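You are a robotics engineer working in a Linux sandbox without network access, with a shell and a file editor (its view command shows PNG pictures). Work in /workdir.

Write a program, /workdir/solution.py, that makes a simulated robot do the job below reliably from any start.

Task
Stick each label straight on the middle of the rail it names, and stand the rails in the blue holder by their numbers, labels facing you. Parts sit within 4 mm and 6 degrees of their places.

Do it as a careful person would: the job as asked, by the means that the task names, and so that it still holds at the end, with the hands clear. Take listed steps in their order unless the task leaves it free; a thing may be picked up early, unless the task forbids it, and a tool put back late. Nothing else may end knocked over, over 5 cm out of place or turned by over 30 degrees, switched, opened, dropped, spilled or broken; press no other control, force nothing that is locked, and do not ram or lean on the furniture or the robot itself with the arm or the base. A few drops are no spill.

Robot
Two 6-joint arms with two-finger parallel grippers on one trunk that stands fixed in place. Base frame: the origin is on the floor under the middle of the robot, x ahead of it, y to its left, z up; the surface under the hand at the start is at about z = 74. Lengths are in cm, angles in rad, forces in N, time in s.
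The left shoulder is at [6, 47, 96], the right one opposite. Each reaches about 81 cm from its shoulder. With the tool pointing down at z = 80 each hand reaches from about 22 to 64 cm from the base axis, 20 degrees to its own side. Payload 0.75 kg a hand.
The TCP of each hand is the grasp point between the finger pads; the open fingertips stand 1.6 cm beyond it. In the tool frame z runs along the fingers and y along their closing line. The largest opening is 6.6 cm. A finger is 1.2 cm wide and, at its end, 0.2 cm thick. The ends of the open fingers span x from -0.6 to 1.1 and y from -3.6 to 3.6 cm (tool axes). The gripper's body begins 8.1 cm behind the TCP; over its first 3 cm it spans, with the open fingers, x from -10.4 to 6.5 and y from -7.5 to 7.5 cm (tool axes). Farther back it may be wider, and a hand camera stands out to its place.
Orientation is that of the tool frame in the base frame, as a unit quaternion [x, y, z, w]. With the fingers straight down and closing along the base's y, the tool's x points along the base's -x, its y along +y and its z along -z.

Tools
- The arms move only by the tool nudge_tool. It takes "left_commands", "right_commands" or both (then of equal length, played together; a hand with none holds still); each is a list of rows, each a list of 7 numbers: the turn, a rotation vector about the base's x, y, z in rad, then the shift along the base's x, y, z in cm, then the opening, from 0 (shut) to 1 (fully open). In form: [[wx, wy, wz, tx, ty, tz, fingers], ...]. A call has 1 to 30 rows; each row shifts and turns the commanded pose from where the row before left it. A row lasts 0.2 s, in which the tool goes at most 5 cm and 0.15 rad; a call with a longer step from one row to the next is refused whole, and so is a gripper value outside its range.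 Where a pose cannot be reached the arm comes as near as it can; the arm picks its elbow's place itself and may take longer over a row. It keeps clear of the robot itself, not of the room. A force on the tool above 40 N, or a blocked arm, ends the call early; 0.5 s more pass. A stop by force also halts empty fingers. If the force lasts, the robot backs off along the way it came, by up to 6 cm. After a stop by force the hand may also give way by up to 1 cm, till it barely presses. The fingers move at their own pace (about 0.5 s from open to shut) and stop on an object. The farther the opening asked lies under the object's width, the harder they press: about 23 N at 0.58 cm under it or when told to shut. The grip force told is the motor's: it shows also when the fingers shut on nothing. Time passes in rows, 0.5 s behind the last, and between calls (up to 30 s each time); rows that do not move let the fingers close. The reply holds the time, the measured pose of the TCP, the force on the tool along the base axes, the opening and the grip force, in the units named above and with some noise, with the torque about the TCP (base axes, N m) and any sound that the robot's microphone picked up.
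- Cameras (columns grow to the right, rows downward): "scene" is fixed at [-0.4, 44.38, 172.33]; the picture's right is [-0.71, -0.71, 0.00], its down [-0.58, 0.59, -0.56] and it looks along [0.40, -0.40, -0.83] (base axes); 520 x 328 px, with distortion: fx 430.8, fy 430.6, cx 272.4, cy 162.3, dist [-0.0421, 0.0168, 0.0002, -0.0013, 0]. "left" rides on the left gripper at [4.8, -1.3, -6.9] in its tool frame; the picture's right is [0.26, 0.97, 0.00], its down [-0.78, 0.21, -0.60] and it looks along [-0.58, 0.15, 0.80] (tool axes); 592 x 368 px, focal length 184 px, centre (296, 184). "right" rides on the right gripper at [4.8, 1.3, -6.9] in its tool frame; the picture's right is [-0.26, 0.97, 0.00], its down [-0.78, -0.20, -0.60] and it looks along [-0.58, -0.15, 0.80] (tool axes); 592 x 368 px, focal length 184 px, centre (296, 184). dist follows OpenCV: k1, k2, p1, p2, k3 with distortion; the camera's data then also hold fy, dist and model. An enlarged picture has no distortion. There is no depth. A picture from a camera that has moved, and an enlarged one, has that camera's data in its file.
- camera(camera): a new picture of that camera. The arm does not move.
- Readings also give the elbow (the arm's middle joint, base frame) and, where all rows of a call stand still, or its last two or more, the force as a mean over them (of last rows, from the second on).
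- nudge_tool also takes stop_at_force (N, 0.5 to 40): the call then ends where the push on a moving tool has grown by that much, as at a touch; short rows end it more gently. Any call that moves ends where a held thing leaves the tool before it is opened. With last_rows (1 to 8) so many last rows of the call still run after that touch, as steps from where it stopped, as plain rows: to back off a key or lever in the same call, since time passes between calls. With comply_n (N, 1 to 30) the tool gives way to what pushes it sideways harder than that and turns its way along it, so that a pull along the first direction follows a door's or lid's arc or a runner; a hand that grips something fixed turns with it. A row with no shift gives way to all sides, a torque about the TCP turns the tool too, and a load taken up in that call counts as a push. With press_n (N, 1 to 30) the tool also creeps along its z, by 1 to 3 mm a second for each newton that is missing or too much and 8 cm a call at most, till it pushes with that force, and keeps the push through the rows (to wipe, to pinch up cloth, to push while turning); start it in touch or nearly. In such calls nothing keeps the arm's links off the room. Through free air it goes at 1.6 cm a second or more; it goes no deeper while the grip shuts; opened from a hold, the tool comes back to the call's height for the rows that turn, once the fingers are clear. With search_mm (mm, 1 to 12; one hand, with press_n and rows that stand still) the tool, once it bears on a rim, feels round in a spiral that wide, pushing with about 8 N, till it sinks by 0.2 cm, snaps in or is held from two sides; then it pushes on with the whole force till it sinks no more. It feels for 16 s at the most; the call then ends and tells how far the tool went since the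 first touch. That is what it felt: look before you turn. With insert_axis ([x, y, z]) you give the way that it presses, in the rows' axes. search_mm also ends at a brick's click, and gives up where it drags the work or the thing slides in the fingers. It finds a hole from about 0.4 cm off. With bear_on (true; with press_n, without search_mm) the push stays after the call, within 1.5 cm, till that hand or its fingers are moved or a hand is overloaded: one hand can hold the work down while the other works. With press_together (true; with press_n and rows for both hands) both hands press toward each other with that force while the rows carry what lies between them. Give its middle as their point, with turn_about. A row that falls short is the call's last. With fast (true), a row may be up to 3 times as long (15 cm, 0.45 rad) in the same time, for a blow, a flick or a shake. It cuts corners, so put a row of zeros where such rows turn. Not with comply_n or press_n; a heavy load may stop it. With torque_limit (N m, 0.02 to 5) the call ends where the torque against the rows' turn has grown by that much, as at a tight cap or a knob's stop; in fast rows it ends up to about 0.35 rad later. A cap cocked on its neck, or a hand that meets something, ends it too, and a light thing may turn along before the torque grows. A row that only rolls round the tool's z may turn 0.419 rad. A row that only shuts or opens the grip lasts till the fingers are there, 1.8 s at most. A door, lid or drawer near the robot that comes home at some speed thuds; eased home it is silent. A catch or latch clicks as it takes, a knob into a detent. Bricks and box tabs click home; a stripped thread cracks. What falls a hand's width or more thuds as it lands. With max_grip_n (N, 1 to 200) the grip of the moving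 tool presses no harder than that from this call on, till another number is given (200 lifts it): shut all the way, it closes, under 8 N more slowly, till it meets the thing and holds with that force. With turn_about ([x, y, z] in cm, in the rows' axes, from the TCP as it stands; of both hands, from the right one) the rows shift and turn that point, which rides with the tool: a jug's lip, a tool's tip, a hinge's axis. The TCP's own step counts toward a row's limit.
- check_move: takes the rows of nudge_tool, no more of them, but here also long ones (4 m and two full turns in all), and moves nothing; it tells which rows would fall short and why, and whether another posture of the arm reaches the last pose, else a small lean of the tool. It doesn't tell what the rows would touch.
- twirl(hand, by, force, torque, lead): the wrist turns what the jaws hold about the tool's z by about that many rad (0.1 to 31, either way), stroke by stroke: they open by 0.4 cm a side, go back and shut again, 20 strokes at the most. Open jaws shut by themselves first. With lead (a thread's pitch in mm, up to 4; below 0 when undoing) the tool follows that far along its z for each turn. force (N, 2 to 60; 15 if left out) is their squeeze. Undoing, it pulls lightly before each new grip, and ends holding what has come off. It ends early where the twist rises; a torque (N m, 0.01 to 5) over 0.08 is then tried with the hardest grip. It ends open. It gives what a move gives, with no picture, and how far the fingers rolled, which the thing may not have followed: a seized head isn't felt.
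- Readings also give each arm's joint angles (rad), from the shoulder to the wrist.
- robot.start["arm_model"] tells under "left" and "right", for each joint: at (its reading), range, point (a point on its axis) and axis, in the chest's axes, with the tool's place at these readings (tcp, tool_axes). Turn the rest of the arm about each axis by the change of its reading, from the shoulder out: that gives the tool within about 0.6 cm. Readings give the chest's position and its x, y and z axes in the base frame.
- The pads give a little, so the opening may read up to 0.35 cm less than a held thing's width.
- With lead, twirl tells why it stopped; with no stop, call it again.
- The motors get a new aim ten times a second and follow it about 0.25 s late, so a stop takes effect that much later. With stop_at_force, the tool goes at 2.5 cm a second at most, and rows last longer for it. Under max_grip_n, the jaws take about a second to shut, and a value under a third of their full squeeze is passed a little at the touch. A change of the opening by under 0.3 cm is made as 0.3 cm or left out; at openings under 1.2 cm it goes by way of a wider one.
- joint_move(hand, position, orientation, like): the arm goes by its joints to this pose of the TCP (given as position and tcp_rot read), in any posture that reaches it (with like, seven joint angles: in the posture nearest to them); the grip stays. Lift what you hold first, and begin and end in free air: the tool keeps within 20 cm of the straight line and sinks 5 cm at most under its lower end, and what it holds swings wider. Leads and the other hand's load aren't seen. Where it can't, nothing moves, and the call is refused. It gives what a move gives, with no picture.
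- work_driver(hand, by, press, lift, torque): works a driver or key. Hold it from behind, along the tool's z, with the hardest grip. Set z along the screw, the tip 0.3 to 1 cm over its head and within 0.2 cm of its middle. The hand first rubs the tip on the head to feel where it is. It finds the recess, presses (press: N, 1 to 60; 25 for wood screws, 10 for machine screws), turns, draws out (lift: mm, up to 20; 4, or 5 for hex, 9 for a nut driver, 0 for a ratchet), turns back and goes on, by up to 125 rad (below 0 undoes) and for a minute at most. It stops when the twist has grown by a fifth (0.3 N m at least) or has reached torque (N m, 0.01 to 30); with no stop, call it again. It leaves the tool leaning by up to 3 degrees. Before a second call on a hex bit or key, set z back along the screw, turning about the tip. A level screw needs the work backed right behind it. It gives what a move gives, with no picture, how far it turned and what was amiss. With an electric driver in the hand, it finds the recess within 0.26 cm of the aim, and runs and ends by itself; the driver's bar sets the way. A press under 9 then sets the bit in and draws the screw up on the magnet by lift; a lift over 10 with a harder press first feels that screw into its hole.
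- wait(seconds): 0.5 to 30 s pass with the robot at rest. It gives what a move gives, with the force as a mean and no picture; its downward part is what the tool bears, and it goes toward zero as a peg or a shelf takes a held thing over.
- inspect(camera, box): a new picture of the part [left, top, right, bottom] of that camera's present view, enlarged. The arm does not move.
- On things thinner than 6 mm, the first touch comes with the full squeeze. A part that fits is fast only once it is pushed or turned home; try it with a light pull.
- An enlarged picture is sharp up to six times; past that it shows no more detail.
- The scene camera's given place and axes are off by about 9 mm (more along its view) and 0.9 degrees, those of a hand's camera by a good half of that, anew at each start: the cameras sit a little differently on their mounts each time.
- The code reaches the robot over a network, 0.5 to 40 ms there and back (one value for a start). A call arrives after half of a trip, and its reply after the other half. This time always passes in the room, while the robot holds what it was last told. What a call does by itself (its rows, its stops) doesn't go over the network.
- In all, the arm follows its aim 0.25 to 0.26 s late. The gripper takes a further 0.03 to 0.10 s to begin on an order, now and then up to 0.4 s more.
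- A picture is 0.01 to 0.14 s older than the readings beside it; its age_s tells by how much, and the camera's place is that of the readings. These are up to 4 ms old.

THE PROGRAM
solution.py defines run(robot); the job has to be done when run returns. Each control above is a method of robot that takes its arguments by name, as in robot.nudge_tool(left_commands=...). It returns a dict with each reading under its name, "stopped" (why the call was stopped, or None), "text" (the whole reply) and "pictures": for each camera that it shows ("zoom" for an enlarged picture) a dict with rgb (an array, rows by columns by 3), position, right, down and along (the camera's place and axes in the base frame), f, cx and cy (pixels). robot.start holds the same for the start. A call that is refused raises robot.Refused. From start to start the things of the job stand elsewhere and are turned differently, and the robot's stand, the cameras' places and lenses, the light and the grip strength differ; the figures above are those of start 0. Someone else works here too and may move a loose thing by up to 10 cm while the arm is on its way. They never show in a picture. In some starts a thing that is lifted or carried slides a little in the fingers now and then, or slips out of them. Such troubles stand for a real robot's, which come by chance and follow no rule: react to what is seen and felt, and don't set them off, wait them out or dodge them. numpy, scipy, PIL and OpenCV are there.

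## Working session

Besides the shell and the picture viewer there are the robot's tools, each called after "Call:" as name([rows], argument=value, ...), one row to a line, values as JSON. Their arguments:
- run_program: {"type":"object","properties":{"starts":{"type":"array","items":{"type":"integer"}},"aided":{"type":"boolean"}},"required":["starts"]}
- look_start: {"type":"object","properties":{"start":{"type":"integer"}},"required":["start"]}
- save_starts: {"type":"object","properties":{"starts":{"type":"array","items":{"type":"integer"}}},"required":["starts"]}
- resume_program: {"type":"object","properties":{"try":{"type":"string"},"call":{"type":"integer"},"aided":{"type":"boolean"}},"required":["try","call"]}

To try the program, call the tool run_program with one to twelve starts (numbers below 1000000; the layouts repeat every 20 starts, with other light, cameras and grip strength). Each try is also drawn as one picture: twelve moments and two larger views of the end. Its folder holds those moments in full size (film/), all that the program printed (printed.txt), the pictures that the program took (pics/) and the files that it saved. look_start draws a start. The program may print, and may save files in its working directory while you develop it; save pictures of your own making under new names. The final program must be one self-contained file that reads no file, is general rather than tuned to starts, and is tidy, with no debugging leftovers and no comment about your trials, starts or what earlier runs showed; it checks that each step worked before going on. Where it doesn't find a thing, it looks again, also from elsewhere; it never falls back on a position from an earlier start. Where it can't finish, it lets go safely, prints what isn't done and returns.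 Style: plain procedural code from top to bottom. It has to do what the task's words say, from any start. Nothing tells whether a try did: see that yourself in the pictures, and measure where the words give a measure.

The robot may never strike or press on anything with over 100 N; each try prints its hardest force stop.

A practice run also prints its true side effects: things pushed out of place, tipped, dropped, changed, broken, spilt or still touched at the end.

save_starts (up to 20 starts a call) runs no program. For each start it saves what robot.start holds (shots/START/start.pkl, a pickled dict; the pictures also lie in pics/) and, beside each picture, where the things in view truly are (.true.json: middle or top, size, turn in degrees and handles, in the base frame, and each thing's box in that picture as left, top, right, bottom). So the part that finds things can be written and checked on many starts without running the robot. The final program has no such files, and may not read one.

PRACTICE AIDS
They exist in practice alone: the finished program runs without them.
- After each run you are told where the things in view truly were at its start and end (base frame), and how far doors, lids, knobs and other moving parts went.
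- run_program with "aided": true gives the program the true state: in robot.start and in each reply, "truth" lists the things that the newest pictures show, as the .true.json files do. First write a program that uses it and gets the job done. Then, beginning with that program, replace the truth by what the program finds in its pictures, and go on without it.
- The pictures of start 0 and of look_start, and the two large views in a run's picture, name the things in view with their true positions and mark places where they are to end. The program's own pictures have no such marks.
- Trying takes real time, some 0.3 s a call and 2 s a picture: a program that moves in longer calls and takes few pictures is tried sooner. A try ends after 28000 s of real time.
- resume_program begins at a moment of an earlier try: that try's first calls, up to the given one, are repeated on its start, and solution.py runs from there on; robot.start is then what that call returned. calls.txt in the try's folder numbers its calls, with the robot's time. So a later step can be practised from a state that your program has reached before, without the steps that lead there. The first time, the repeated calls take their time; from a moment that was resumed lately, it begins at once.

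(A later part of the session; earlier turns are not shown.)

```bash
cd /workdir && cat src/d_room.py src/e_survey.py
```

```text
# ---------------------------------------------------------------- keeping clear

# balls (x, y, z, radius) that fill a shut finger, the hand and a label held by its end
FINGER_BALLS = np.array([(0.05, 0.1, 1.4, 0.2), (0.7, 0.1, 1.4, 0.2), (-0.2, 0.3, 0.5, 0.3), (0.8, 0.35, 0.5, 0.35),
                         (-0.4, 0.5, -0.6, 0.45), (0.8, 0.6, -0.6, 0.55), (-0.7, 0.8, -2, 0.7), (0.9, 1, -2, 0.9),
                         (-1, 1.3, -4, 1.2), (1.5, 1.4, -4, 1.4), (-1.3, 1.6, -6.3, 1.6), (1.3, 1.6, -6.3, 1.6)])
HAND_BALLS = np.array([(x, y, -9.4, 1.7) for x in (-1, 1.2) for y in (-6.2, -3.7, -1.2, 1.2, 3.7, 6.2)]
                      + [(5.4, -1.3, -7.7, 1.6), (5.4, 1.3, -7.7, 1.6), (-8.6, 0, -11.9, 2.9), (-4.8, 0, -13, 2.4),
                         (0, 0, -12.5, 3.2), (0, 0, -16, 3.6), (0, 0, -20, 3.8)])
LABEL_BALLS = np.array([(x, 0, z, 0.6) for x in (-1.2, 0.4, 2) for z in (2.6, 4.4, 6.2)])
CLUTTER_TOP = 101.0
WRIST_BEND = 0.25       # the wrist is kept this far from straight, where the robot can't steer it


def map_table(views):
    """From several pictures: how far each cell is from the table's rim, and from unknown things on it."""
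    plans = np.array([from_above(view, 0, ()) for view in views])
    green = cv2.morphologyEx(np.uint8((plans == KINDS.index("table")).any(0)), cv2.MORPH_OPEN, np.ones((5, 5)))
    _, parts, sizes, _ = cv2.connectedComponentsWithStats(green)
    top = np.zeros_like(green)
    cv2.fillConvexPoly(top, cv2.convexHull(cv2.findNonZero(np.uint8(parts == 1 + sizes[1:, 4].argmax()))), 1)
    clutter = top * (1 - green) * (plans != KINDS.index("unseen")).any(0)
    clutter = cv2.morphologyEx(clutter, cv2.MORPH_OPEN, np.ones((9, 9)))
    S["to rim"], S["to clutter"] = (cv2.distanceTransform(m, cv2.DIST_L2, 5) * CELL for m in (top, 1 - clutter))


def on_map(name, points):
    cells = np.clip(np.rint((points[:, :2] - GRID[0, 0]) / CELL).astype(int), 0, np.array(GRID.shape[1::-1]) - 1)
    return S[name][cells[:, 1], cells[:, 0]]


def rail_balls(name, T):
    end = RAIL_LENGTH[name] / 2 - 0.7
    middles = apply(T, [(x, y, 0) for x in (-2.05, 0, 2.05) for y in np.linspace(-end, end, int(end) + 2)])
    return np.c_[middles, np.full(len(middles), 0.9)]


def room(but=(), more=()):
    """The boxes to keep clear of, stacked for room_around."""
    frames, halves = zip(*boxes(but), *more)
    return inv(np.array(frames)), np.array(halves)


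def room_around(balls, obstacles):
    """Each ball's distance from the boxes and from the unknown things."""
    frames, halves = obstacles
    points = balls[:, :3]
    out = np.abs(points @ frames[:, :3, :3].transpose(0, 2, 1) + frames[:, None, :3, 3]) - halves[:, None]
    to_boxes = (norm(np.maximum(out, 0), axis=2) + np.minimum(out.max(2), 0)).min(0)
    return np.minimum(to_boxes, np.maximum(on_map("to clutter", points), points[:, 2] - CLUTTER_TOP)) - balls[:, 3]


def clearance(hand, q, obstacles, opening, load=None):
    """How near the arm, and the balls that it carries, come to anything.  The fingers' ends may be at the table."""
    q = q + joint_errors(hand, q)
    T, shoulder = forward(hand, q), SHOULDER[hand]
    finger = FINGER_BALLS + (0, opening / 2, 0, 0)
    tool = np.vstack([finger, finger * (1, -1, 1, 1), HAND_BALLS] + ([] if load is None else [load]))
    tool[:, :3] = apply(T, tool[:, :3])
    elbow = apply(shift(*shoulder) @ about_z(q[0]) @ about_y(q[1] + ELBOW_BEND), (0, 0, UPPER_ARM))
    forearm = np.c_[np.linspace(elbow, apply(T, (0, 0, -HAND)), 6), np.full(6, 3.6)]
    trunk = np.vstack([np.c_[np.linspace(shoulder, elbow, 7)[:6], [4.5, 4, 3.5, 3, 3, 3]], (*shoulder[:2], 87, 7)])
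    to_self = norm(tool[:, None, :3] - trunk[:, :3], axis=2) - tool[:, 3:] - trunk[:, 3]
    body = tool[2 * len(finger):2 * len(finger) + len(HAND_BALLS)]
    lowest = min((body[:, 2] - body[:, 3]).min(), (tool[:, 2] - tool[:, 3]).min() + 1)
    return min(room_around(np.vstack([tool, forearm]), obstacles).min(), to_self.min(), lowest - value("table")[0])


def reach(hand, T):
    """Joint readings for a pose at which the arm works well; None if there are none."""
    q = joints_for(hand, T)
    return q if q is not None and q[4] > WRIST_BEND and q[2] > 0.55 and max(abs(q[3]), abs(q[5])) < 2.97 else None


def passable(hand, poses, obstacles, opening, least, load=None, step=2.5):
    """Whether the arm can go straight through the poses with more than the least clearance."""
    if any(reach(hand, T) is None for T in poses):
        return False
    path = line(hand, [poses[0], *poses], step)
    return bool(path) and all(q[4] > WRIST_BEND and clearance(hand, q, obstacles, opening, load) > least for q in path)


def held_by(hand):
    return [name for name, where in S["where"].items() if where == hand]


def route(hand, goal, margin):
    """A joint path to a pose that keeps clear of everything, rising over things where needed."""
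    held = held_by(hand)
    load = rail_balls(held[0], in_hand()) if held else LABEL_BALLS if S["label in hand"] and hand == "right" else None
    obstacles, opening = room(held), max(gap(hand), S["grip"][hand] * FULL_GAP)
    start, end = joints(hand), joints_for(hand, goal)
    if end is None:
        return None
    ends = [(forward(hand, q), clearance(hand, q, obstacles, opening, load)) for q in (start, end)]

    def clear(path):
        for q in path:
            T = forward(hand, q)
            needed = min([margin] + [near - 0.3 + 0.1 * norm(T[:3, 3] - E[:3, 3]) for E, near in ends])
            if q[4] < min(WRIST_BEND, start[4] - 0.05) or clearance(hand, q, obstacles, opening, load) < needed:
                return False
        return True

    def by_joints(*stops):
        return [q for a, b in zip(stops, stops[1:])
                for q in np.linspace(a, b, int(np.abs((b - a) * (50, 50, 40, 20, 25, 12)).max() / 2.5) + 2)[1:]]

    here = tool_pose(hand)
    rises = sorted(((a, b) for a in (0, 4, 8, 14, 20) for b in (0, 4, 8, 14, 20)), key=sum)
    for a, b in rises if held else ():
        path = line(hand, [here, shift(z=a) @ here, shift(z=b) @ goal, goal], 2.5)
        if path and clear(path):
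            return path
    for a, b in rises:
        up, down = line(hand, [here, shift(z=a) @ here]), line(hand, [shift(z=b) @ goal] * 2 + [goal])
        if up and down and clear(path := up + by_joints(up[-1], down[0]) + down):
            return path
    chance = np.random.default_rng(0)
    for _ in range(300):
        stops = [q + chance.normal((0, -0.3, -0.1, 0, 0.2, 0), (0.2, 0.2, 0.2, 0.3, 0.3, 0.3)) for q in (start, end)]
        stops = np.clip(stops, JOINT_RANGE[0] + 0.1, JOINT_RANGE[1] - 0.1)
        if clear(stops) and clear(path := by_joints(start, *stops, end)):
            return path
    return None


def travel(hand, goal, within=0.4, margin=2.0):
    path = route(hand, goal, margin)
    if path is None:
        raise Trouble(f"the {hand} arm finds no free way")
    if not follow(hand, path, 2.6 if held_by(hand) else 4.5):
        raise Trouble(f"the {hand} arm was stopped on its way")
    settle(hand, path[-1], within)


# ---------------------------------------------------------------- looking round

# TCP (y toward the arm's own side), heading toward the middle, pitch and roll in degrees
LOOKOUTS = [((32, 15, 106), 20, 92, 0), ((36, 10, 104), 0, 92, -90), ((38, 33, 104), 0, 88, -90),
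            ((40, 25, 104), 15, 75, 0), ((32, 47, 106), 0, 92, 0)]
MORE_LOOKOUTS = [((40, 55, 104), 0, 80, -90), ((34, 8, 100), 60, 85, 0), ((34, 25, 100), 0, 108, 0),
                 ((42, 40, 105), 10, 68, 0), ((42, 10, 104), 25, 72, 0), ((34, 30, 100), 30, 95, 90)]
FINGER_BOX = (148, 92, 444, 276)
THINGS = ("holder", "dispenser", *RAIL_LENGTH)
NUMERALS = {1: [[(0.15, 0.72), (0.52, 0.92), (0.52, 0.08)], [(0.12, 0.08), (0.92, 0.08)]],
            2: [[(0.14, 0.72), (0.27, 0.9), (0.7, 0.9), (0.84, 0.7), (0.66, 0.48), (0.14, 0.08), (0.9, 0.08)]],
            3: [[(0.14, 0.75), (0.3, 0.92), (0.7, 0.92), (0.83, 0.72), (0.6, 0.53), (0.38, 0.53), (0.7, 0.5),
                 (0.86, 0.28), (0.7, 0.08), (0.28, 0.08), (0.1, 0.25)]],
            4: [[(0.7, 0.02), (0.7, 0.93), (0.1, 0.29), (0.98, 0.29)]]}


def lookout(hand, where, heading, pitch, roll):
    side = 1 if hand == "left" else -1
    return shift(where[0], side * where[1], where[2]) @ pointing(-side * rad(heading), rad(pitch), -side * rad(roll))


def park(hand):
    travel(hand, lookout(hand, *LOOKOUTS[-1]), 1.5)


def take_turn(hand):
    """The arms work one at a time: the other one waits over its own side."""
    if S.get("working") not in (hand, None):
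        park(S["working"])
    S["working"] = hand


def scan(view, names):
    """Measure the named things in a picture, the known ones first; returns those that it shows."""
    return [name for name in sorted(names, key=lambda n: n not in S["where"]) if find(view, name)]


def survey():
    """Find everything, and learn on the way how the arms and cameras really sit."""
    for hand in HANDS:
        park(hand)
    views = []
    for lookouts in (LOOKOUTS, MORE_LOOKOUTS):
        for hand in ("right", "left"):
            for k, stand in enumerate(lookouts):
                if lookouts is MORE_LOOKOUTS and len(S["where"]) == len(THINGS):
                    break
                take_turn(hand)
                travel(hand, lookout(hand, *stand), 1.5)
                if k < 4:
                    set_grip(hand, (3.5, FULL_GAP)[k % 2])
                    measure_fingers(look(hand, FINGER_BOX))
                    set_grip(hand, FULL_GAP)
                views.append(look(hand))
                scan(views[-1], THINGS)
    missing = [name for name in THINGS if name not in S["where"]]
    if "holder" in missing or "dispenser" in missing:
        raise Trouble("can't find the " + " or the ".join(missing))
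    map_table(views)


def viewpoints(hand, point, distance):
    """Free poses from which the camera looks down at a point, the best first."""
    radial, obstacles = yaw_of(point - SHOULDER[hand]), room()
    load = LABEL_BALLS if S["label in hand"] and hand == "right" else None
    for pitch in (95, 80, 65):
        for heading, roll in ((0, 0), (0, 90), (0, -90), (45, 0), (-45, 0), (45, 90), (-45, -90)):
            T = shift(*point) @ pointing(radial + rad(heading), rad(pitch), rad(roll)) @ shift(z=-distance)
            if passable(hand, [T], obstacles, FULL_GAP, 3, load):
                yield T


def search(name, hands):
    """Look for a thing that isn't where it was: from over its last place, then from all the lookouts."""
    last = place(name)[:3, 3] if name in S["index"] else np.array([35.0, 0, 75])
    stands = [(hand, T) for hand in hands for T in list(viewpoints(hand, last, 24))[:2]]
    stands += [(hand, lookout(hand, *stand)) for hand in hands for stand in LOOKOUTS + MORE_LOOKOUTS]
    for hand, T in stands:
        take_turn(hand)
        travel(hand, T, 1.5)
        view = look(hand)
        if discover(view, name):
            scan(view, [other for other, where in S["where"].items() if where == "table" and other != name])
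            return
    raise Trouble(f"can't find the {name}")


def doubt(name, by=0.5):
    """Allow for a thing having shifted a little."""
    i = S["index"][name]
    S["P"][i, i] += np.diag(np.square((by, by, by / 12)))


def sight(hand, name):
    """Measure a thing afresh; True if the picture fixes its place well."""
    doubt(name)
    view = look(hand)
    if not find(view, name):
        return False
    _, H = sensitivity(lambda x: inv(camera_pose(view, x)) @ place(name, x), [hand, hand + " camera", name], S["x"])
    return np.diag(H @ S["P"] @ H.T)[:2].max() < 0.15 ** 2


def best_match(cost):
    """The one-to-one pairing of rows with columns that costs least."""
    return min(permutations(range(len(cost))), key=lambda p: sum(row[k] for row, k in zip(cost, p)))


def label_patch(view, T, area):
    """The tones in a part of the label that lies at T."""
    x, y = np.meshgrid(np.linspace(*area[:2], 24), np.linspace(*area[2:], 32))
    return tones(sample(view["light"], pixels(view, apply(inv(camera_pose(view)) @ T, np.dstack([x, y, 0 * x])))))


def read_labels(views):
    """Which rail each label names, by its swatch, and which number it bears."""
    numerals = []
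    for strokes in NUMERALS.values():
        canvas = np.zeros((32, 24), np.uint8)
        cv2.polylines(canvas, [np.int32(np.multiply(s, (24, 32))) for s in strokes], False, 255, 4)
        numerals.append(cv2.GaussianBlur(np.float32(canvas), (0, 0), 1.5).ravel())
    colour_cost, number_cost = np.zeros((4, 4)), np.zeros((4, 4))
    for k in range(4):
        T = place("dispenser") @ label_slot(k)
        clear = [view for view in views if (kinds_at(view, apply(
            inv(camera_pose(view)) @ T, [rectangle(-2, 2, 1, 3)])) != KINDS.index("unseen")).all()]
        if not clear:
            return False
        for view in clear:
            paper = np.median(label_patch(view, T, (-1.9, -1.7, -2.5, 2.5)), axis=(0, 1))
            swatch = np.median(label_patch(view, T, (0.3, 1.4, 1.4, 2.4)), axis=(0, 1)) - paper
            colour_cost[k] += [norm((swatch + COLOURS["white"][0] - COLOURS[name][0]) * (1, 2, 2))
                               for name in RAIL_LENGTH]
            ink = -label_patch(view, T, (-1.62, -0.3, 1.1, 2.78))[..., 0].ravel()
            number_cost[k] -= np.corrcoef(ink, numerals)[0, 1:]
    names = [list(RAIL_LENGTH)[k] for k in best_match(colour_cost)]
    S["slot"] = {name: k for k, name in enumerate(names)}
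    S["number"] = {name: k + 1 for name, k in zip(names, best_match(number_cost))}
    say(colour_cost.round(1).tolist(), number_cost.round(1).tolist(), S["number"])  # DEV
    return True


def study_labels():
    """Look closely at the labels from several sides, which also trues up the right arm."""
    take_turn("right")
    views = []
    for heading, pitch, roll, distance in ((0, 95, 0, 14), (35, 70, 0, 14), (-35, 75, 90, 14), (10, 75, 90, 9),
                                           (-35, 75, 0, 14), (0, 85, 0, 20), (0, 85, -90, 18), (0, 70, 0, 20)):
        T = place("dispenser") @ pointing(rad(90 + heading), rad(pitch), rad(roll)) @ shift(-2, 0, -distance)
        if passable("right", [T], room(), FULL_GAP, 2):
            travel("right", T, 1.0)
            before, view = place("dispenser"), look("right")
            if not find(view, "dispenser"):
                search("dispenser", ["right"])
            views = views + [view] if norm(difference(before, place("dispenser"))[:2]) < 1.5 else []
            if len(views) >= 3 and read_labels(views):
                return
    if not read_labels(views):
        raise Trouble("can't read the labels")
```

```bash
cd /workdir && cat src/f_plan.py src/g_rails.py
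```

```text
# ---------------------------------------------------------------- planning

UP = shift(z=5)
ENOUGH = 0.5        # the least clearance of a planned move that the cameras guide

# Moves with a label.  Each row: opening, pitch in degrees, and the y and z of the fingertip on its glue side.
OVER_RAIL = [(0, 60, -4, 9), (0, 50, -0.5, 5.2)]
TOUCHING = [(0, 50, -0.5, 3.2), (0, 50, -1.15, 2.3)]
LAYING = [(0, 50, -1.28, 2.0), (0, 50, -1.4, 1.7), (0, 50, -1.6, 1.35), (0, 50, -1.9, 0.9)]
LETTING_GO = [(0.8, 55, -2.0, 0.6), (1.6, 70, -2.1, 0.4), (2.4, 85, -2.2, 0.4), (2.4, 100, -2.2, 0.5)]
PULLING_OFF = [(2.4, 100, -2.2, 0.1), (3.6, 100, -3.4, 0.3), (4.8, 100, -4.6, 0.55), (4.8, 100, -4.4, 3)]


def at_label(T, opening, pitch, y, z):
    """The tool at a label whose frame is T, with the fingers closing across the paper."""
    return T @ shift(0, y, z) @ pointing(np.pi / 2, rad(pitch), np.pi / 2) @ shift(*((0, opening / 2, 0) - TIP))


def picking(pitch):
    """The way in under a label's free end, up along the arc that this end describes, and off the liner."""
    c, s = np.cos(rad(pitch)), np.sin(rad(pitch))
    wide = min(max(2.6, 1.55 / c), FULL_GAP)
    arc = [(0.8 * c - 0.6 - r * np.cos(a), r * np.sin(a) - 0.8 * s)
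           for r, a in ((3.1, 0), (2.25, 0), (2.25, 0.26), (2.25, 0.52), (2.25, 0.78))]
    return ([(wide, pitch, -4, 4)] + [(wide, pitch, *point) for point in arc] + [(1.2, pitch, *arc[-1])],
            [(0, pitch, y, z) for y, z in ((-1.0, 2), (-0.5, 3.5), (0.3, 5), (0, 9))])


def plan_pick(name):
    """The pitch at which the rail's label can be taken; None if there is none."""
    T, obstacles = place("dispenser") @ label_slot(S["slot"][name]), room()
    for least, pitch in product((0.1, -0.7, -1.5), (65, 60, 70, 55, 75, 50, 45, 78)):
        way_in, peeling = ([at_label(T, *row) for row in part] for part in picking(pitch))
        if (passable("right", way_in[:-1], obstacles, picking(pitch)[0][0][0], least)
                and passable("right", way_in[-2:] + peeling, obstacles, 0, least)):
            return pitch
    return None


def can_label(name, T):
    poses = [at_label(T @ ON_FACE, *row) for row in OVER_RAIL[1:] + LAYING[-1:] + LETTING_GO + PULLING_OFF[-2:]]
    return passable("right", poses, room([name]), 2.4, ENOUGH, step=4)


def grasp_pose(along, pitch):
    """The tool in a rail's frame, across its width and leaning toward its lower end."""
    return shift(y=along) @ pointing(-np.pi / 2, rad(pitch)) @ shift(*-TIP)


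def raising(name, T, twist, drag):
    """Poses of a rail that is tipped up over its lower end, turned by twist and lifted.  With drag,
    that end trails along the table toward the hand."""
    hinge = shift(0, -RAIL_LENGTH[name] / 2, -RAIL_THICKNESS / 2)
    return [shift(z=0.25 * min(a / 20, 1) + max(a - 70, 0) / 10) @ T @ hinge
            @ shift(y=drag * RAIL_LENGTH[name] * (1 - np.cos(rad(a)))) @ about_z(twist * (a / 90) ** (1 + drag))
            @ about_x(rad(a)) @ inv(hinge) for a in range(0, 91, 10)]


def over_pocket(name, height):
    """An upright rail with its lower end this high over the holder's top."""
    return shift(z=HOLDER_HEIGHT - POCKET_FLOOR + height) @ standing(name)


def way_to_holder(name, upright):
    """From upright on the table to over the pocket, coming in from the front."""
    over = over_pocket(name, 2.0)
    return [shift(z=over[2, 3] - upright[2, 3]) @ upright, over @ shift(z=4), over]


def end_grasps(name):
    """The hands and grasps with which the rail can be put in its pocket."""
    found, obstacles = [], room([name])
    for hand, pitch in product(("right", "left"), (65, 55, 75, 85)):
        G = grasp_pose(RAIL_LENGTH[name] / 2 - 1.9, pitch)
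        seated = standing(name) @ G
        if passable(hand, [over_pocket(name, 2.0) @ G, seated, seated @ shift(z=-4)], obstacles, 6.2, 0.1):
            found.append((hand, G))
    return found


def plan_standing(name, T, grasps):
    """Hand, grasp, twist and drag that take a rail lying at T to its pocket; None if there are none."""
    obstacles, total = room([name]), wrap(value("holder")[2] - yaw_of(T[:2, 0]))
    for hand, G in grasps:
        if not passable(hand, [UP @ T @ G, T @ G], obstacles, FULL_GAP, ENOUGH):
            continue
        load = rail_balls(name, inv(G))
        for drag, twist in product((0, 0.5, 1), (total, total / 2)):
            poses = raising(name, T, twist, drag)
            if passable(hand, [R @ G for R in poses + way_to_holder(name, poses[-1])], obstacles, RAIL_WIDTH, 0.4, load, 4):
                return hand, G, twist, drag
    return None


CARRY_GRASPS = [about_z(half_turn) @ grasp_pose(along, pitch)
                for along, pitch in sorted(product((0, 2.5, -2.5, 4, -4), (90, 75, 105, 60, 120)),
                                           key=lambda g: g[0] ** 2 + abs(g[1] - 90) / 3) for half_turn in (0, np.pi)]


def lifting(name, T, hand, G, obstacles, least):
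    """Poses in which a hand lifts a rail from T, drawing it out first if need be; None if it can't."""
    if not passable(hand, [UP @ T @ G, T @ G], obstacles, FULL_GAP, least, step=5):
        return None
    least = min(0.2, room_around(rail_balls(name, T), obstacles).min() - 0.15)
    for out in (0, 5, -5, 10, -10):
        poses = [UP @ T] if out == 0 else [T @ shift(z=0.6), T @ shift(0, out, 0.6), UP @ T @ shift(y=out)]
        if passable(hand, [R @ G for R in [T] + poses], obstacles, RAIL_WIDTH, least, rail_balls(name, inv(G))):
            return poses
    return None


def ways_to_lift(name, T):
    """All the hands and grasps that lift a rail from T, the roomy ones first."""
    obstacles, found = room([name]), {}
    for least, k, hand in product((0.85, 0.2), range(len(CARRY_GRASPS)), HANDS):
        if (hand, k) not in found and not (hand == "right" and S["label in hand"]):
            if poses := lifting(name, T, hand, CARRY_GRASPS[k], obstacles, least):
                found[hand, k] = poses
    return [(hand, CARRY_GRASPS[k], poses) for (hand, k), poses in found.items()]


def free_places(name):
    """Places on the table with room round the rail, the roomy ones before the holder first."""
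    obstacles, found, handy = room([name]), [], place("holder") @ shift(y=-15)
    for x, y, yaw in product(range(22, 60, 2), range(-54, 40, 3), rad(range(0, 180, 15))):
        T = shift(x, y, value("table")[0] + RAIL_THICKNESS / 2) @ about_z(yaw)
        balls = np.vstack([rail_balls(name, T), rail_balls(name, UP @ T)])
        space = min(room_around(balls, obstacles).min(), on_map("to rim", balls).min() - 1)
        if space > 1.2:
            found.append((norm(T[:2, 3] - handy[:2, 3]) / 7 - min(space, 3.5), T))
    return [T @ about_z(half_turn) for _, T in sorted(found, key=lambda f: f[0]) for half_turn in (0, np.pi)]


def directions(name, T):
    """The frames that a rail at T may be given: a bare rail has no top end yet."""
    return [T] if name in S["on rail"] else [T, T @ about_z(np.pi)]


def plan_carry(name, suits, tries=None):
    """Hand, grasp, lift and goal of the next carry that brings a rail to a place that suits, of which
    only so many are tried; None if there is none."""
    obstacles, places, goals = room([name]), free_places(name), []
    ways = ways_to_lift(name, place(name))
    nudge = shift(0.6, 0.6) @ about_z(0.05)

    def way_to(goal, ways):
        return next(((hand, G, poses, T) for hand, G, poses in ways for T in directions(name, goal)
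                     if passable(hand, [UP @ T @ G, T @ G], obstacles, FULL_GAP, 0.85, step=5)), None)

    for T in places[:tries] if ways else ():
        if all(suits(T @ N) for N in (np.eye(4), nudge, inv(nudge))):
            goals.append(T)
            if plan := way_to(T, ways):
                return plan
            if len(goals) == 25:
                break
    halfway = (plan for T in places if (plan := way_to(T, ways)))
    for plan in islice(halfway, 0, 600 if goals else 0, 7):
        onward = ways_to_lift(name, plan[3])
        if any(way_to(goal, onward) for goal in goals):
            return plan
    return None


# ---------------------------------------------------------------- handling the rails

def check_place(hand, name, planned):
    """Measure a thing that the hand is about to work on; it has to be where the plan has it."""
    if not sight(hand, name):
        slide(hand, shift(z=3) @ tool_pose(hand), within=None)
        search(name, [hand] + [other for other in HANDS if other != hand])
    off = difference(planned, place(name))
    say("check", name, off[[0, 1, 5]].round(2))  # DEV
    if norm(off[:2]) > 1.5 or abs(off[5]) > 0.12:
        raise Trouble(f"the {name} is not where it was")


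def check_grip(hand, name):
    if abs(gap(hand) - RAIL_WIDTH) > 0.35:
        if S["where"][name] == hand:
            set_place(name, pose(name))
        S["lost"].add(name)
        raise Trouble(f"the {name} rail is not in the fingers")


def sight_held(hand, name):
    """Measure how the rail lies in the hand; returns the picture with the rail masked."""
    check_grip(hand, name)
    view, i = look(hand), S["index"]["slip"]
    for doubt_factor in (1, 4):
        S["P"][i, i] += np.diag(np.square(doubt_factor * np.array((0.02, 0.25, 0.15, 0.03, 0.004, 0.006))))
        if measure(view, in_sight(view, name, pose(name), model_of(name)), lambda x: inv(mount(hand, x)) @ in_hand(x),
                   ["slip", hand + " camera"], view["hidden"], least=(40, 0.6)):
            break
    else:
        say("held rail not measured")  # DEV
    cover(view, view["hidden"], apply(inv(mount(hand)) @ in_hand(), corners(shape(name)[0][1])), 2)
    say("slip", value("slip").round(2))  # DEV
    return view


def take(hand, name, G):
    """Grip a lying rail across its width."""
    planned = place(name)
    take_turn(hand)
    set_grip(hand, FULL_GAP)
    travel(hand, UP @ planned @ G)
    check_place(hand, name, planned)
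    slide(hand, shift(z=2.2) @ place(name) @ G)
    check_place(hand, name, place(name))
    if not slide(hand, place(name) @ G, within=0.15):
        raise Trouble(f"the fingers met something at the {name} rail")
    set_grip(hand, 0)
    show("shut", hand)  # DEV
    check_grip(hand, name)
    S["where"][name], S["grasp"], S["way"] = hand, inv(G), [place(name)]
    add_unknown("slip", np.zeros(6), (0.05, 0.2, 0.2, 0.02, 0.01, 0.01))


def put_down(hand, name, T):
    """Lay the held rail at T, from over it, and let go."""
    sight_held(hand, name)
    slide(hand, shift(z=1.2) @ T @ inv(in_hand()), within=0.25)
    slide(hand, shift(z=0.05) @ T @ inv(in_hand()), step=1.0, within=None)
    check_grip(hand, name)
    set_place(name, pose(name))
    set_grip(hand, FULL_GAP)
    slide(hand, UP @ tool_pose(hand), within=None)
    check_place(hand, name, place(name))


def carry(name, hand, G, lift, goal):
    planned = place(name)
    take(hand, name, G)
    S["way"] += [place(name) @ inv(planned) @ T for T in lift]
    slide(hand, *[T @ G for T in S["way"][1:]], step=2.0, within=None)
    sight_held(hand, name)
    travel(hand, UP @ goal @ G)
    put_down(hand, name, goal)


def stand(name, hand, G, twist, drag):
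    """Take a rail by its top end, raise it and lower it into its pocket."""
    take(hand, name, G)
    poses = raising(name, place(name), twist, drag)
    S["way"] = poses + way_to_holder(name, poses[-1])
    slide(hand, *[T @ G for T in poses[1:]], step=2.0, within=None)
    sight_held(hand, name)
    slide(hand, *[T @ inv(in_hand()) for T in way_to_holder(name, poses[-1])], step=2.0, within=0.2)
    for height in (1.2, 0.5, -0.6, -2, -3.3, -4.05):
        ok = refine(sight_held(hand, name), "holder")
        say(ok, difference(standing(name), pose(name)))  # DEV
        if not slide(hand, over_pocket(name, height) @ inv(in_hand()), step=1.0, within=0.1 if height > 0 else None):
            raise Trouble(f"the {name} rail met the holder")
        show(f"h {height}", hand)  # DEV
    sight_held(hand, name)
    say(difference(standing(name), pose(name)))  # DEV
    set_grip(hand, 6.3)
    S["where"][name] = "holder"
    slide(hand, tool_pose(hand) @ shift(z=-4), within=None)
```

```bash
cd /workdir && cat src/h_labels.py src/i_job.py src/dev.py
```

```text
# ---------------------------------------------------------------- handling the labels

LEADING_END = np.vstack([outline(rectangle(*SWATCH), -1, 0.12), outline(rectangle(-2, 2, 1.2, 3), 1, 0.15, (1, 2, 3))])


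def lead_label(T, rows, within=None, touching=False):
    """Go through rows of a move with a label, which lies or is to lie at T."""
    for row in rows:
        if not slide("right", at_label(T, *row), within=within, opening=row[0], touching=touching):
            raise Trouble("the fingers met something at the label")


def shows_print(view, T):
    """Whether the upper part of a label is seen at T."""
    return label_patch(view, T, (-1.7, 1.8, 0.1, 2.8))[..., 0].std() > 0.15


def pick_label(name):
    """Get a fingertip under the label's free end, pinch it and peel it off the dispenser."""
    pitch, planned, k = plan_pick(name), place("dispenser"), S["slot"][name]
    if pitch is None:
        raise Trouble(f"can't get at the {name} label")
    way_in, peeling = picking(pitch)
    say("pick", name, pitch)  # DEV
    take_turn("right")
    set_grip("right", way_in[0][0])
    travel("right", at_label(planned @ label_slot(k), *way_in[0]))
    check_place("right", "dispenser", planned)
    lead_label(place("dispenser") @ label_slot(k), way_in[1:2], 0.1)
    sight("right", "dispenser")
    T = place("dispenser") @ label_slot(k)
    lead_label(T, way_in[2:], 0.12)
    set_grip("right", 0)
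    slide("right", *[at_label(T, *row) for row in peeling], within=None)
    view = look("right")
    both("peeled")  # DEV
    say("print", label_patch(view, T, (-1.7, 1.8, 0.1, 2.8))[..., 0].std())  # DEV
    if shows_print(view, T):
        raise Trouble(f"the {name} label stayed on the dispenser")
    S["slots"].remove(k)
    S["label in hand"] = name


def sight_label(name, model, expected, spread):
    """Measure a rail and a label on it; returns the label's frame in the rail's, or None."""
    view = look("right")
    hidden = view["hidden"].copy()
    cover(view, view["hidden"], apply(inv(camera_pose(view)) @ place(name), corners((2.3, 3.5, 0)) + (0, 0, 0.9)))
    doubt(name, 0.4)
    if not refine(view, name):
        say("rail not seen")  # DEV
        return None
    rail = inv(camera_pose(view)) @ place(name)
    fit = search_edges(view, model, rail @ expected, np.diag(np.square(spread)), hidden)
    good = fit["count"] > 25 and fit["share"] > 0.55
    note(view, model, fit, ["label"], good)  # DEV
    return inv(rail) @ fit["pose"] if good else None


def sight_leading_end(name):
    """How far the end of the held label that touches the rail is off its goal."""
    end = shift(y=3)
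    model = moved(LEADING_END, inv(end))
    seen = sight_label(name, model[model[:, 9] < 0] if name == "white" else model, ON_FACE @ end @ about_x(-0.25),
                       (0.25, 0.3, 0.04, 0.12, 0.03, 0.04))
    if seen is None:
        return None
    say("end", (seen[:3, 3] - (0, 3, 0.9)).round(2), np.degrees(turn_vector(seen[:3, :3])).round(1), rail_error(name))  # DEV
    return shift(*seen[:2, 3]) @ about_z(yaw_of(seen[:2, 0])) @ inv(end)


def stick_label(name):
    """Touch the rail with the held label's far end, steer that to its place, and lay the label down."""
    planned = place(name)
    take_turn("right")
    travel("right", at_label(planned @ ON_FACE, *OVER_RAIL[0]))
    check_place("right", name, planned)
    lead_label(place(name) @ ON_FACE, OVER_RAIL[1:], 0.15)
    check_place("right", name, place(name))
    aim = ON_FACE
    lead_label(place(name) @ aim, TOUCHING, 0.1)
    for _ in range(4):
        off = sight_leading_end(name)
        both("touch")  # DEV
        if off is None:
            raise Trouble(f"can't see the {name} label in the fingers")
        aim = inv(off) @ inv(place(name)) @ tool_pose("right") @ inv(at_label(np.eye(4), *TOUCHING[-1]))
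        aim = shift(*aim[:2, 3]) @ about_z(yaw_of(aim[:2, 0])) @ ON_FACE
        if norm(off[:2, 3]) < 0.12 and abs(off[1, 0]) < 0.03:
            break
        lead_label(place(name) @ aim, TOUCHING[-1:], 0.06)
    say("aim", aim[:2, 3].round(2), np.degrees(aim[1, 0]).round(1))  # DEV
    T = place(name) @ aim
    lead_label(T, LAYING)
    sight_leading_end(name)  # DEV
    S["label in hand"], S["on rail"][name] = None, ON_FACE
    T = place(name) @ aim
    lead_label(T, LETTING_GO[:2])
    sight_leading_end(name)  # DEV
    T = place(name) @ aim
    lead_label(T, LETTING_GO[2:])
    sight_leading_end(name)  # DEV
    both("pin")  # DEV
    lead_label(T, PULLING_OFF[:-1], touching=True)
    show("pull")  # DEV
    lead_label(T, PULLING_OFF[-1:])
    both("let go")  # DEV


def press_label(name):
    """Dab the label down all over, and measure where it sits."""
    check_place("right", name, place(name))
    T = place(name) @ S["on rail"][name]
    for opening, x in ((4.4, -1.1), (4.4, 1.1), (1.4, 1.1), (1.4, -1.1)):
        lead_label(T @ shift(x), [(opening, 90, -opening / 2, z) for z in (0.8, -0.3)], touching=True)
        show("dab")  # DEV
        slide("right", shift(z=1.3) @ tool_pose("right"), within=None)
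    lead_label(T, [(FULL_GAP, 90, -FULL_GAP / 2, 4)])
    seen = sight_label(name, label_model(name), ON_FACE, (0.3, 0.3, 0.02, 0.01, 0.01, 0.05))
    both("done")  # DEV
    if seen is not None:
        S["on rail"][name] = shift(*seen[:2, 3]) @ about_z(yaw_of(seen[:2, 0])) @ ON_FACE
        say("LABEL", name, seen[:2, 3].round(2), np.degrees(seen[1, 0]).round(1), rail_error(name))  # DEV
    label_truth(name)  # DEV


# ---------------------------------------------------------------- the job

def advance(name):
    """Take the next step with a rail: carry it to a place that suits, label it, or stand it."""
    if name not in S["where"] or name in S["lost"]:
        search(name, ["right", "left"])
        S["lost"].discard(name)
    grasps = end_grasps(name)

    def can_stand(T):
        return plan_standing(name, T, grasps)

    def labels(T):
        return can_label(name, T)

    def suits_both(T):
        return labels(T) and can_stand(T)

    needs = [(can_stand, None)] if name in S["on rail"] else [(suits_both, 800), (labels, None)]
    for suits, tries in needs:
        T = next((T for T in directions(name, place(name)) if suits(T)), None)
        if T is None:
            if plan := plan_carry(name, suits, tries):
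                say("carry", name, plan[0], plan[3][:2, 3].round(0))  # DEV
                return carry(name, *plan)
        elif name in S["on rail"]:
            return stand(name, *can_stand(T))
        else:
            value(name)[2] = yaw_of(T[:2, 0])
            if S["label in hand"] != name:
                pick_label(name)
            stick_label(name)
            return press_label(name)
    raise Trouble(f"no way to handle the {name} rail where it lies")


def put_back(hand, name):
    """Take a held rail back the way it came and let go of it."""
    check_grip(hand, name)
    nearest = np.argmin([norm(difference(pose(name), T) * (1, 1, 1, 15, 15, 15)) for T in S["way"]])
    if nearest:
        travel(hand, S["way"][nearest] @ inv(in_hand()))
        slide(hand, *[T @ inv(in_hand()) for T in S["way"][nearest:0:-1]], step=2.0, within=None)
    put_down(hand, name, S["way"][0])


def recover():
    """After a setback: lay down what is held, and get the working hand up and free."""
    hand = S.get("working", "right")
    try:
        for name in held_by(hand):
            put_back(hand, name)
    except Trouble as trouble:
        print("Setback:", trouble)
    if not held_by(hand):
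        if not (hand == "right" and S["label in hand"]) and gap(hand) > 1:
            set_grip(hand, min(gap(hand) + 1, FULL_GAP))
        path = line(hand, [tool_pose(hand), shift(z=3) @ tool_pose(hand)])
        if path:
            follow(hand, path)


def work():
    """Do the rails one by one, the short ones first, so that no finger works beside a taller one."""
    setbacks = dict.fromkeys(RAIL_LENGTH, 0)
    for _ in range(60):
        todo = [name for name in RAIL_LENGTH if S["where"].get(name) != "holder" and setbacks[name] < 6]
        if not todo:
            return
        name = min(todo, key=lambda n: (n != S["label in hand"], setbacks[n] // 3))
        try:
            advance(name)
        except Trouble as trouble:
            print("Setback:", trouble)
            say("SETBACK", trouble); mishap(name)  # DEV
            setbacks[name] += 1
            recover()


def run(robot):
    begin(robot)
    try:
        survey()
        study_labels()
        work()
        for hand in HANDS:
            park(hand)
    except (Trouble, robot.Refused) as trouble:
        print("Stopped:", trouble)
    for name in RAIL_LENGTH:
        if name not in S["on rail"]:
            print(f"Not done: the {name} rail has no label.")
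        if S["where"].get(name) != "holder":
            print(f"Not done: the {name} rail is not in the holder.")


# ---- development helpers
import pickle
np.set_printoptions(precision=3,suppress=True,linewidth=170)
VIEWS={}; NOTES=[]; DEV=dict(n=0,tag='',save=True)
def log_view(v):
    DEV['n']+=1; v['name']=n=f"{DEV['n']:03d}{DEV['tag']}"; v['x']=S['x'].copy(); v['index']=dict(S['index']); VIEWS[n]=v
def note(v,model,fit,names,ok):
    what=[n for n in names if n not in HANDS and 'camera' not in n and n!='table'] or ['fingers']
    NOTES.append(f"{v.get('name')} {'+'.join(what)} {'ok' if ok else 'NO'} {fit['count']} {fit['share']:.2f}")
    v.setdefault('marks',[]).append((pixels(v,apply(fit['pose'],model[:,:3])),fit['good'],fit['seen'],ok))
def drawn(v):
    im=v['rgb'][...,::-1].copy()
    for uv,good,seen,ok in v.get('marks',[]):
        for j,u in enumerate(uv):
            col=((0,255,0) if ok else (0,255,255)) if good[j] else (0,0,255) if seen[j] else (255,0,0)
            if np.abs(u).max()<3000: cv2.circle(im,tuple(int(x) for x in u*16),10,col,-1,cv2.LINE_AA,4)
    return im
def proj(pic,P):
    d=np.atleast_2d(P)-pic['position']; z=d@pic['along']
    return np.stack([pic['f']*(d@pic['right'])/z+pic['cx'],pic['f']*(d@pic['down'])/z+pic['cy']],-1)
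def zoom_scene(n,P,half=28):
    u,v=proj(DEV.get('scene') or S['robot'].start['pictures']['scene'],P)[0]; r=S['robot'].inspect(camera='scene',box=[int(b) for b in [max(0,u-half*1.58),max(0,v-half),min(520,u+half*1.58),min(328,v+half)]])
    cv2.imwrite(n+'.png',r['pictures']['zoom']['rgb'][...,::-1]); return r
def truth(name,r=None):
    for t in (r or S['robot'].wait(seconds=.5)).get('truth',[]):
        if t['name']==name: return t
def dump():
    pickle.dump({k:v for k,v in S.items() if k not in('robot','views')},open('state.pkl','wb'))
    pickle.dump({n:{k:a for k,a in v.items() if k not in('light','kinds','marks')} for n,v in VIEWS.items()},open('views.pkl','wb'))
    for n,v in VIEWS.items(): cv2.imwrite(n+'.jpg',drawn(v),[cv2.IMWRITE_JPEG_QUALITY,92])
    open('notes.txt','w').write('\n'.join(NOTES)+'\n')
def say(*a): print(f"[{S['reading']['time']:.0f}s #{DEV['n']}]",*a,file=open('log.txt','a'))
def show(n,h='right'):
    r=S['reading']; say(n,tool_pose(h)[:3,3].round(2),r[h+'_ft_force'],'gap',r[h+'_finger_gap'],r[h+'_grip_force'],r['stopped'] or '',{k:v for k,v in r.items() if 'sound' in k or 'short' in k or 'heard' in k} or '')
def tell(name):
    t=truth(name); say('  truth',name,t and (t['centre'],t['yaw'],t['tilt'],t['foot_top_z']))
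def both(n,h='right'):
    if not DEV.get('zoom'): return
    r=S['robot'].inspect(camera=h,box=[196,90,376,202]); k=DEV['z']=DEV.get('z',0)+1
    cv2.imwrite(f'z{k:02d}.png',r['pictures']['zoom']['rgb'][...,::-1]); zoom_scene(f'z{k:02d}s',apply(tool_pose(h),TIP),20); say('zoom',k,n)
def label_truth(name):
    r=S['robot'].wait(seconds=.5); t=truth(name+' rail label',r); b=truth(name+' rail',r)
    if t and b:
        B=shift(*b['centre'])@about_z(rad(b['yaw'])); say('   TRUE label on rail',apply(inv(B),t['centre']).round(2),t['yaw']-b['yaw'],t['tilt'],t['foot_top_z'],'rail',b['centre'],b['yaw'])
def restore(robot,path):
    S.clear(); S.update(pickle.load(open(f'/workdir/runs/{path}/state.pkl','rb'))); S['robot']=robot; S['reading']=robot.wait(seconds=.5)
    DEV['scene']=robot.camera(camera='scene')['pictures']['scene']
def rail_error(name):
    r=S['robot'].wait(seconds=.5); b=truth(name+' rail',r); t=truth(name+' rail label',r)
    if not (b and t): return ''
    B=inv(place(name)); return 'rail true-est',apply(B,b['centre'])[:2].round(2).tolist(),b['centre'][:2],'label',(apply(B,t['centre'])-apply(B,b['centre'])).round(2).tolist()
def mishap(name):
    DEV['m']=DEV.get('m',0)+1; r=S['robot'].inspect(camera='scene',box=[100,60,480,300]); cv2.imwrite(f"m{DEV['m']}.png",r['pictures']['zoom']['rgb'][...,::-1]); say('  truth',truth(name+' rail',r) and [truth(name+' rail',r)[k] for k in('centre','yaw','tilt')])
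```

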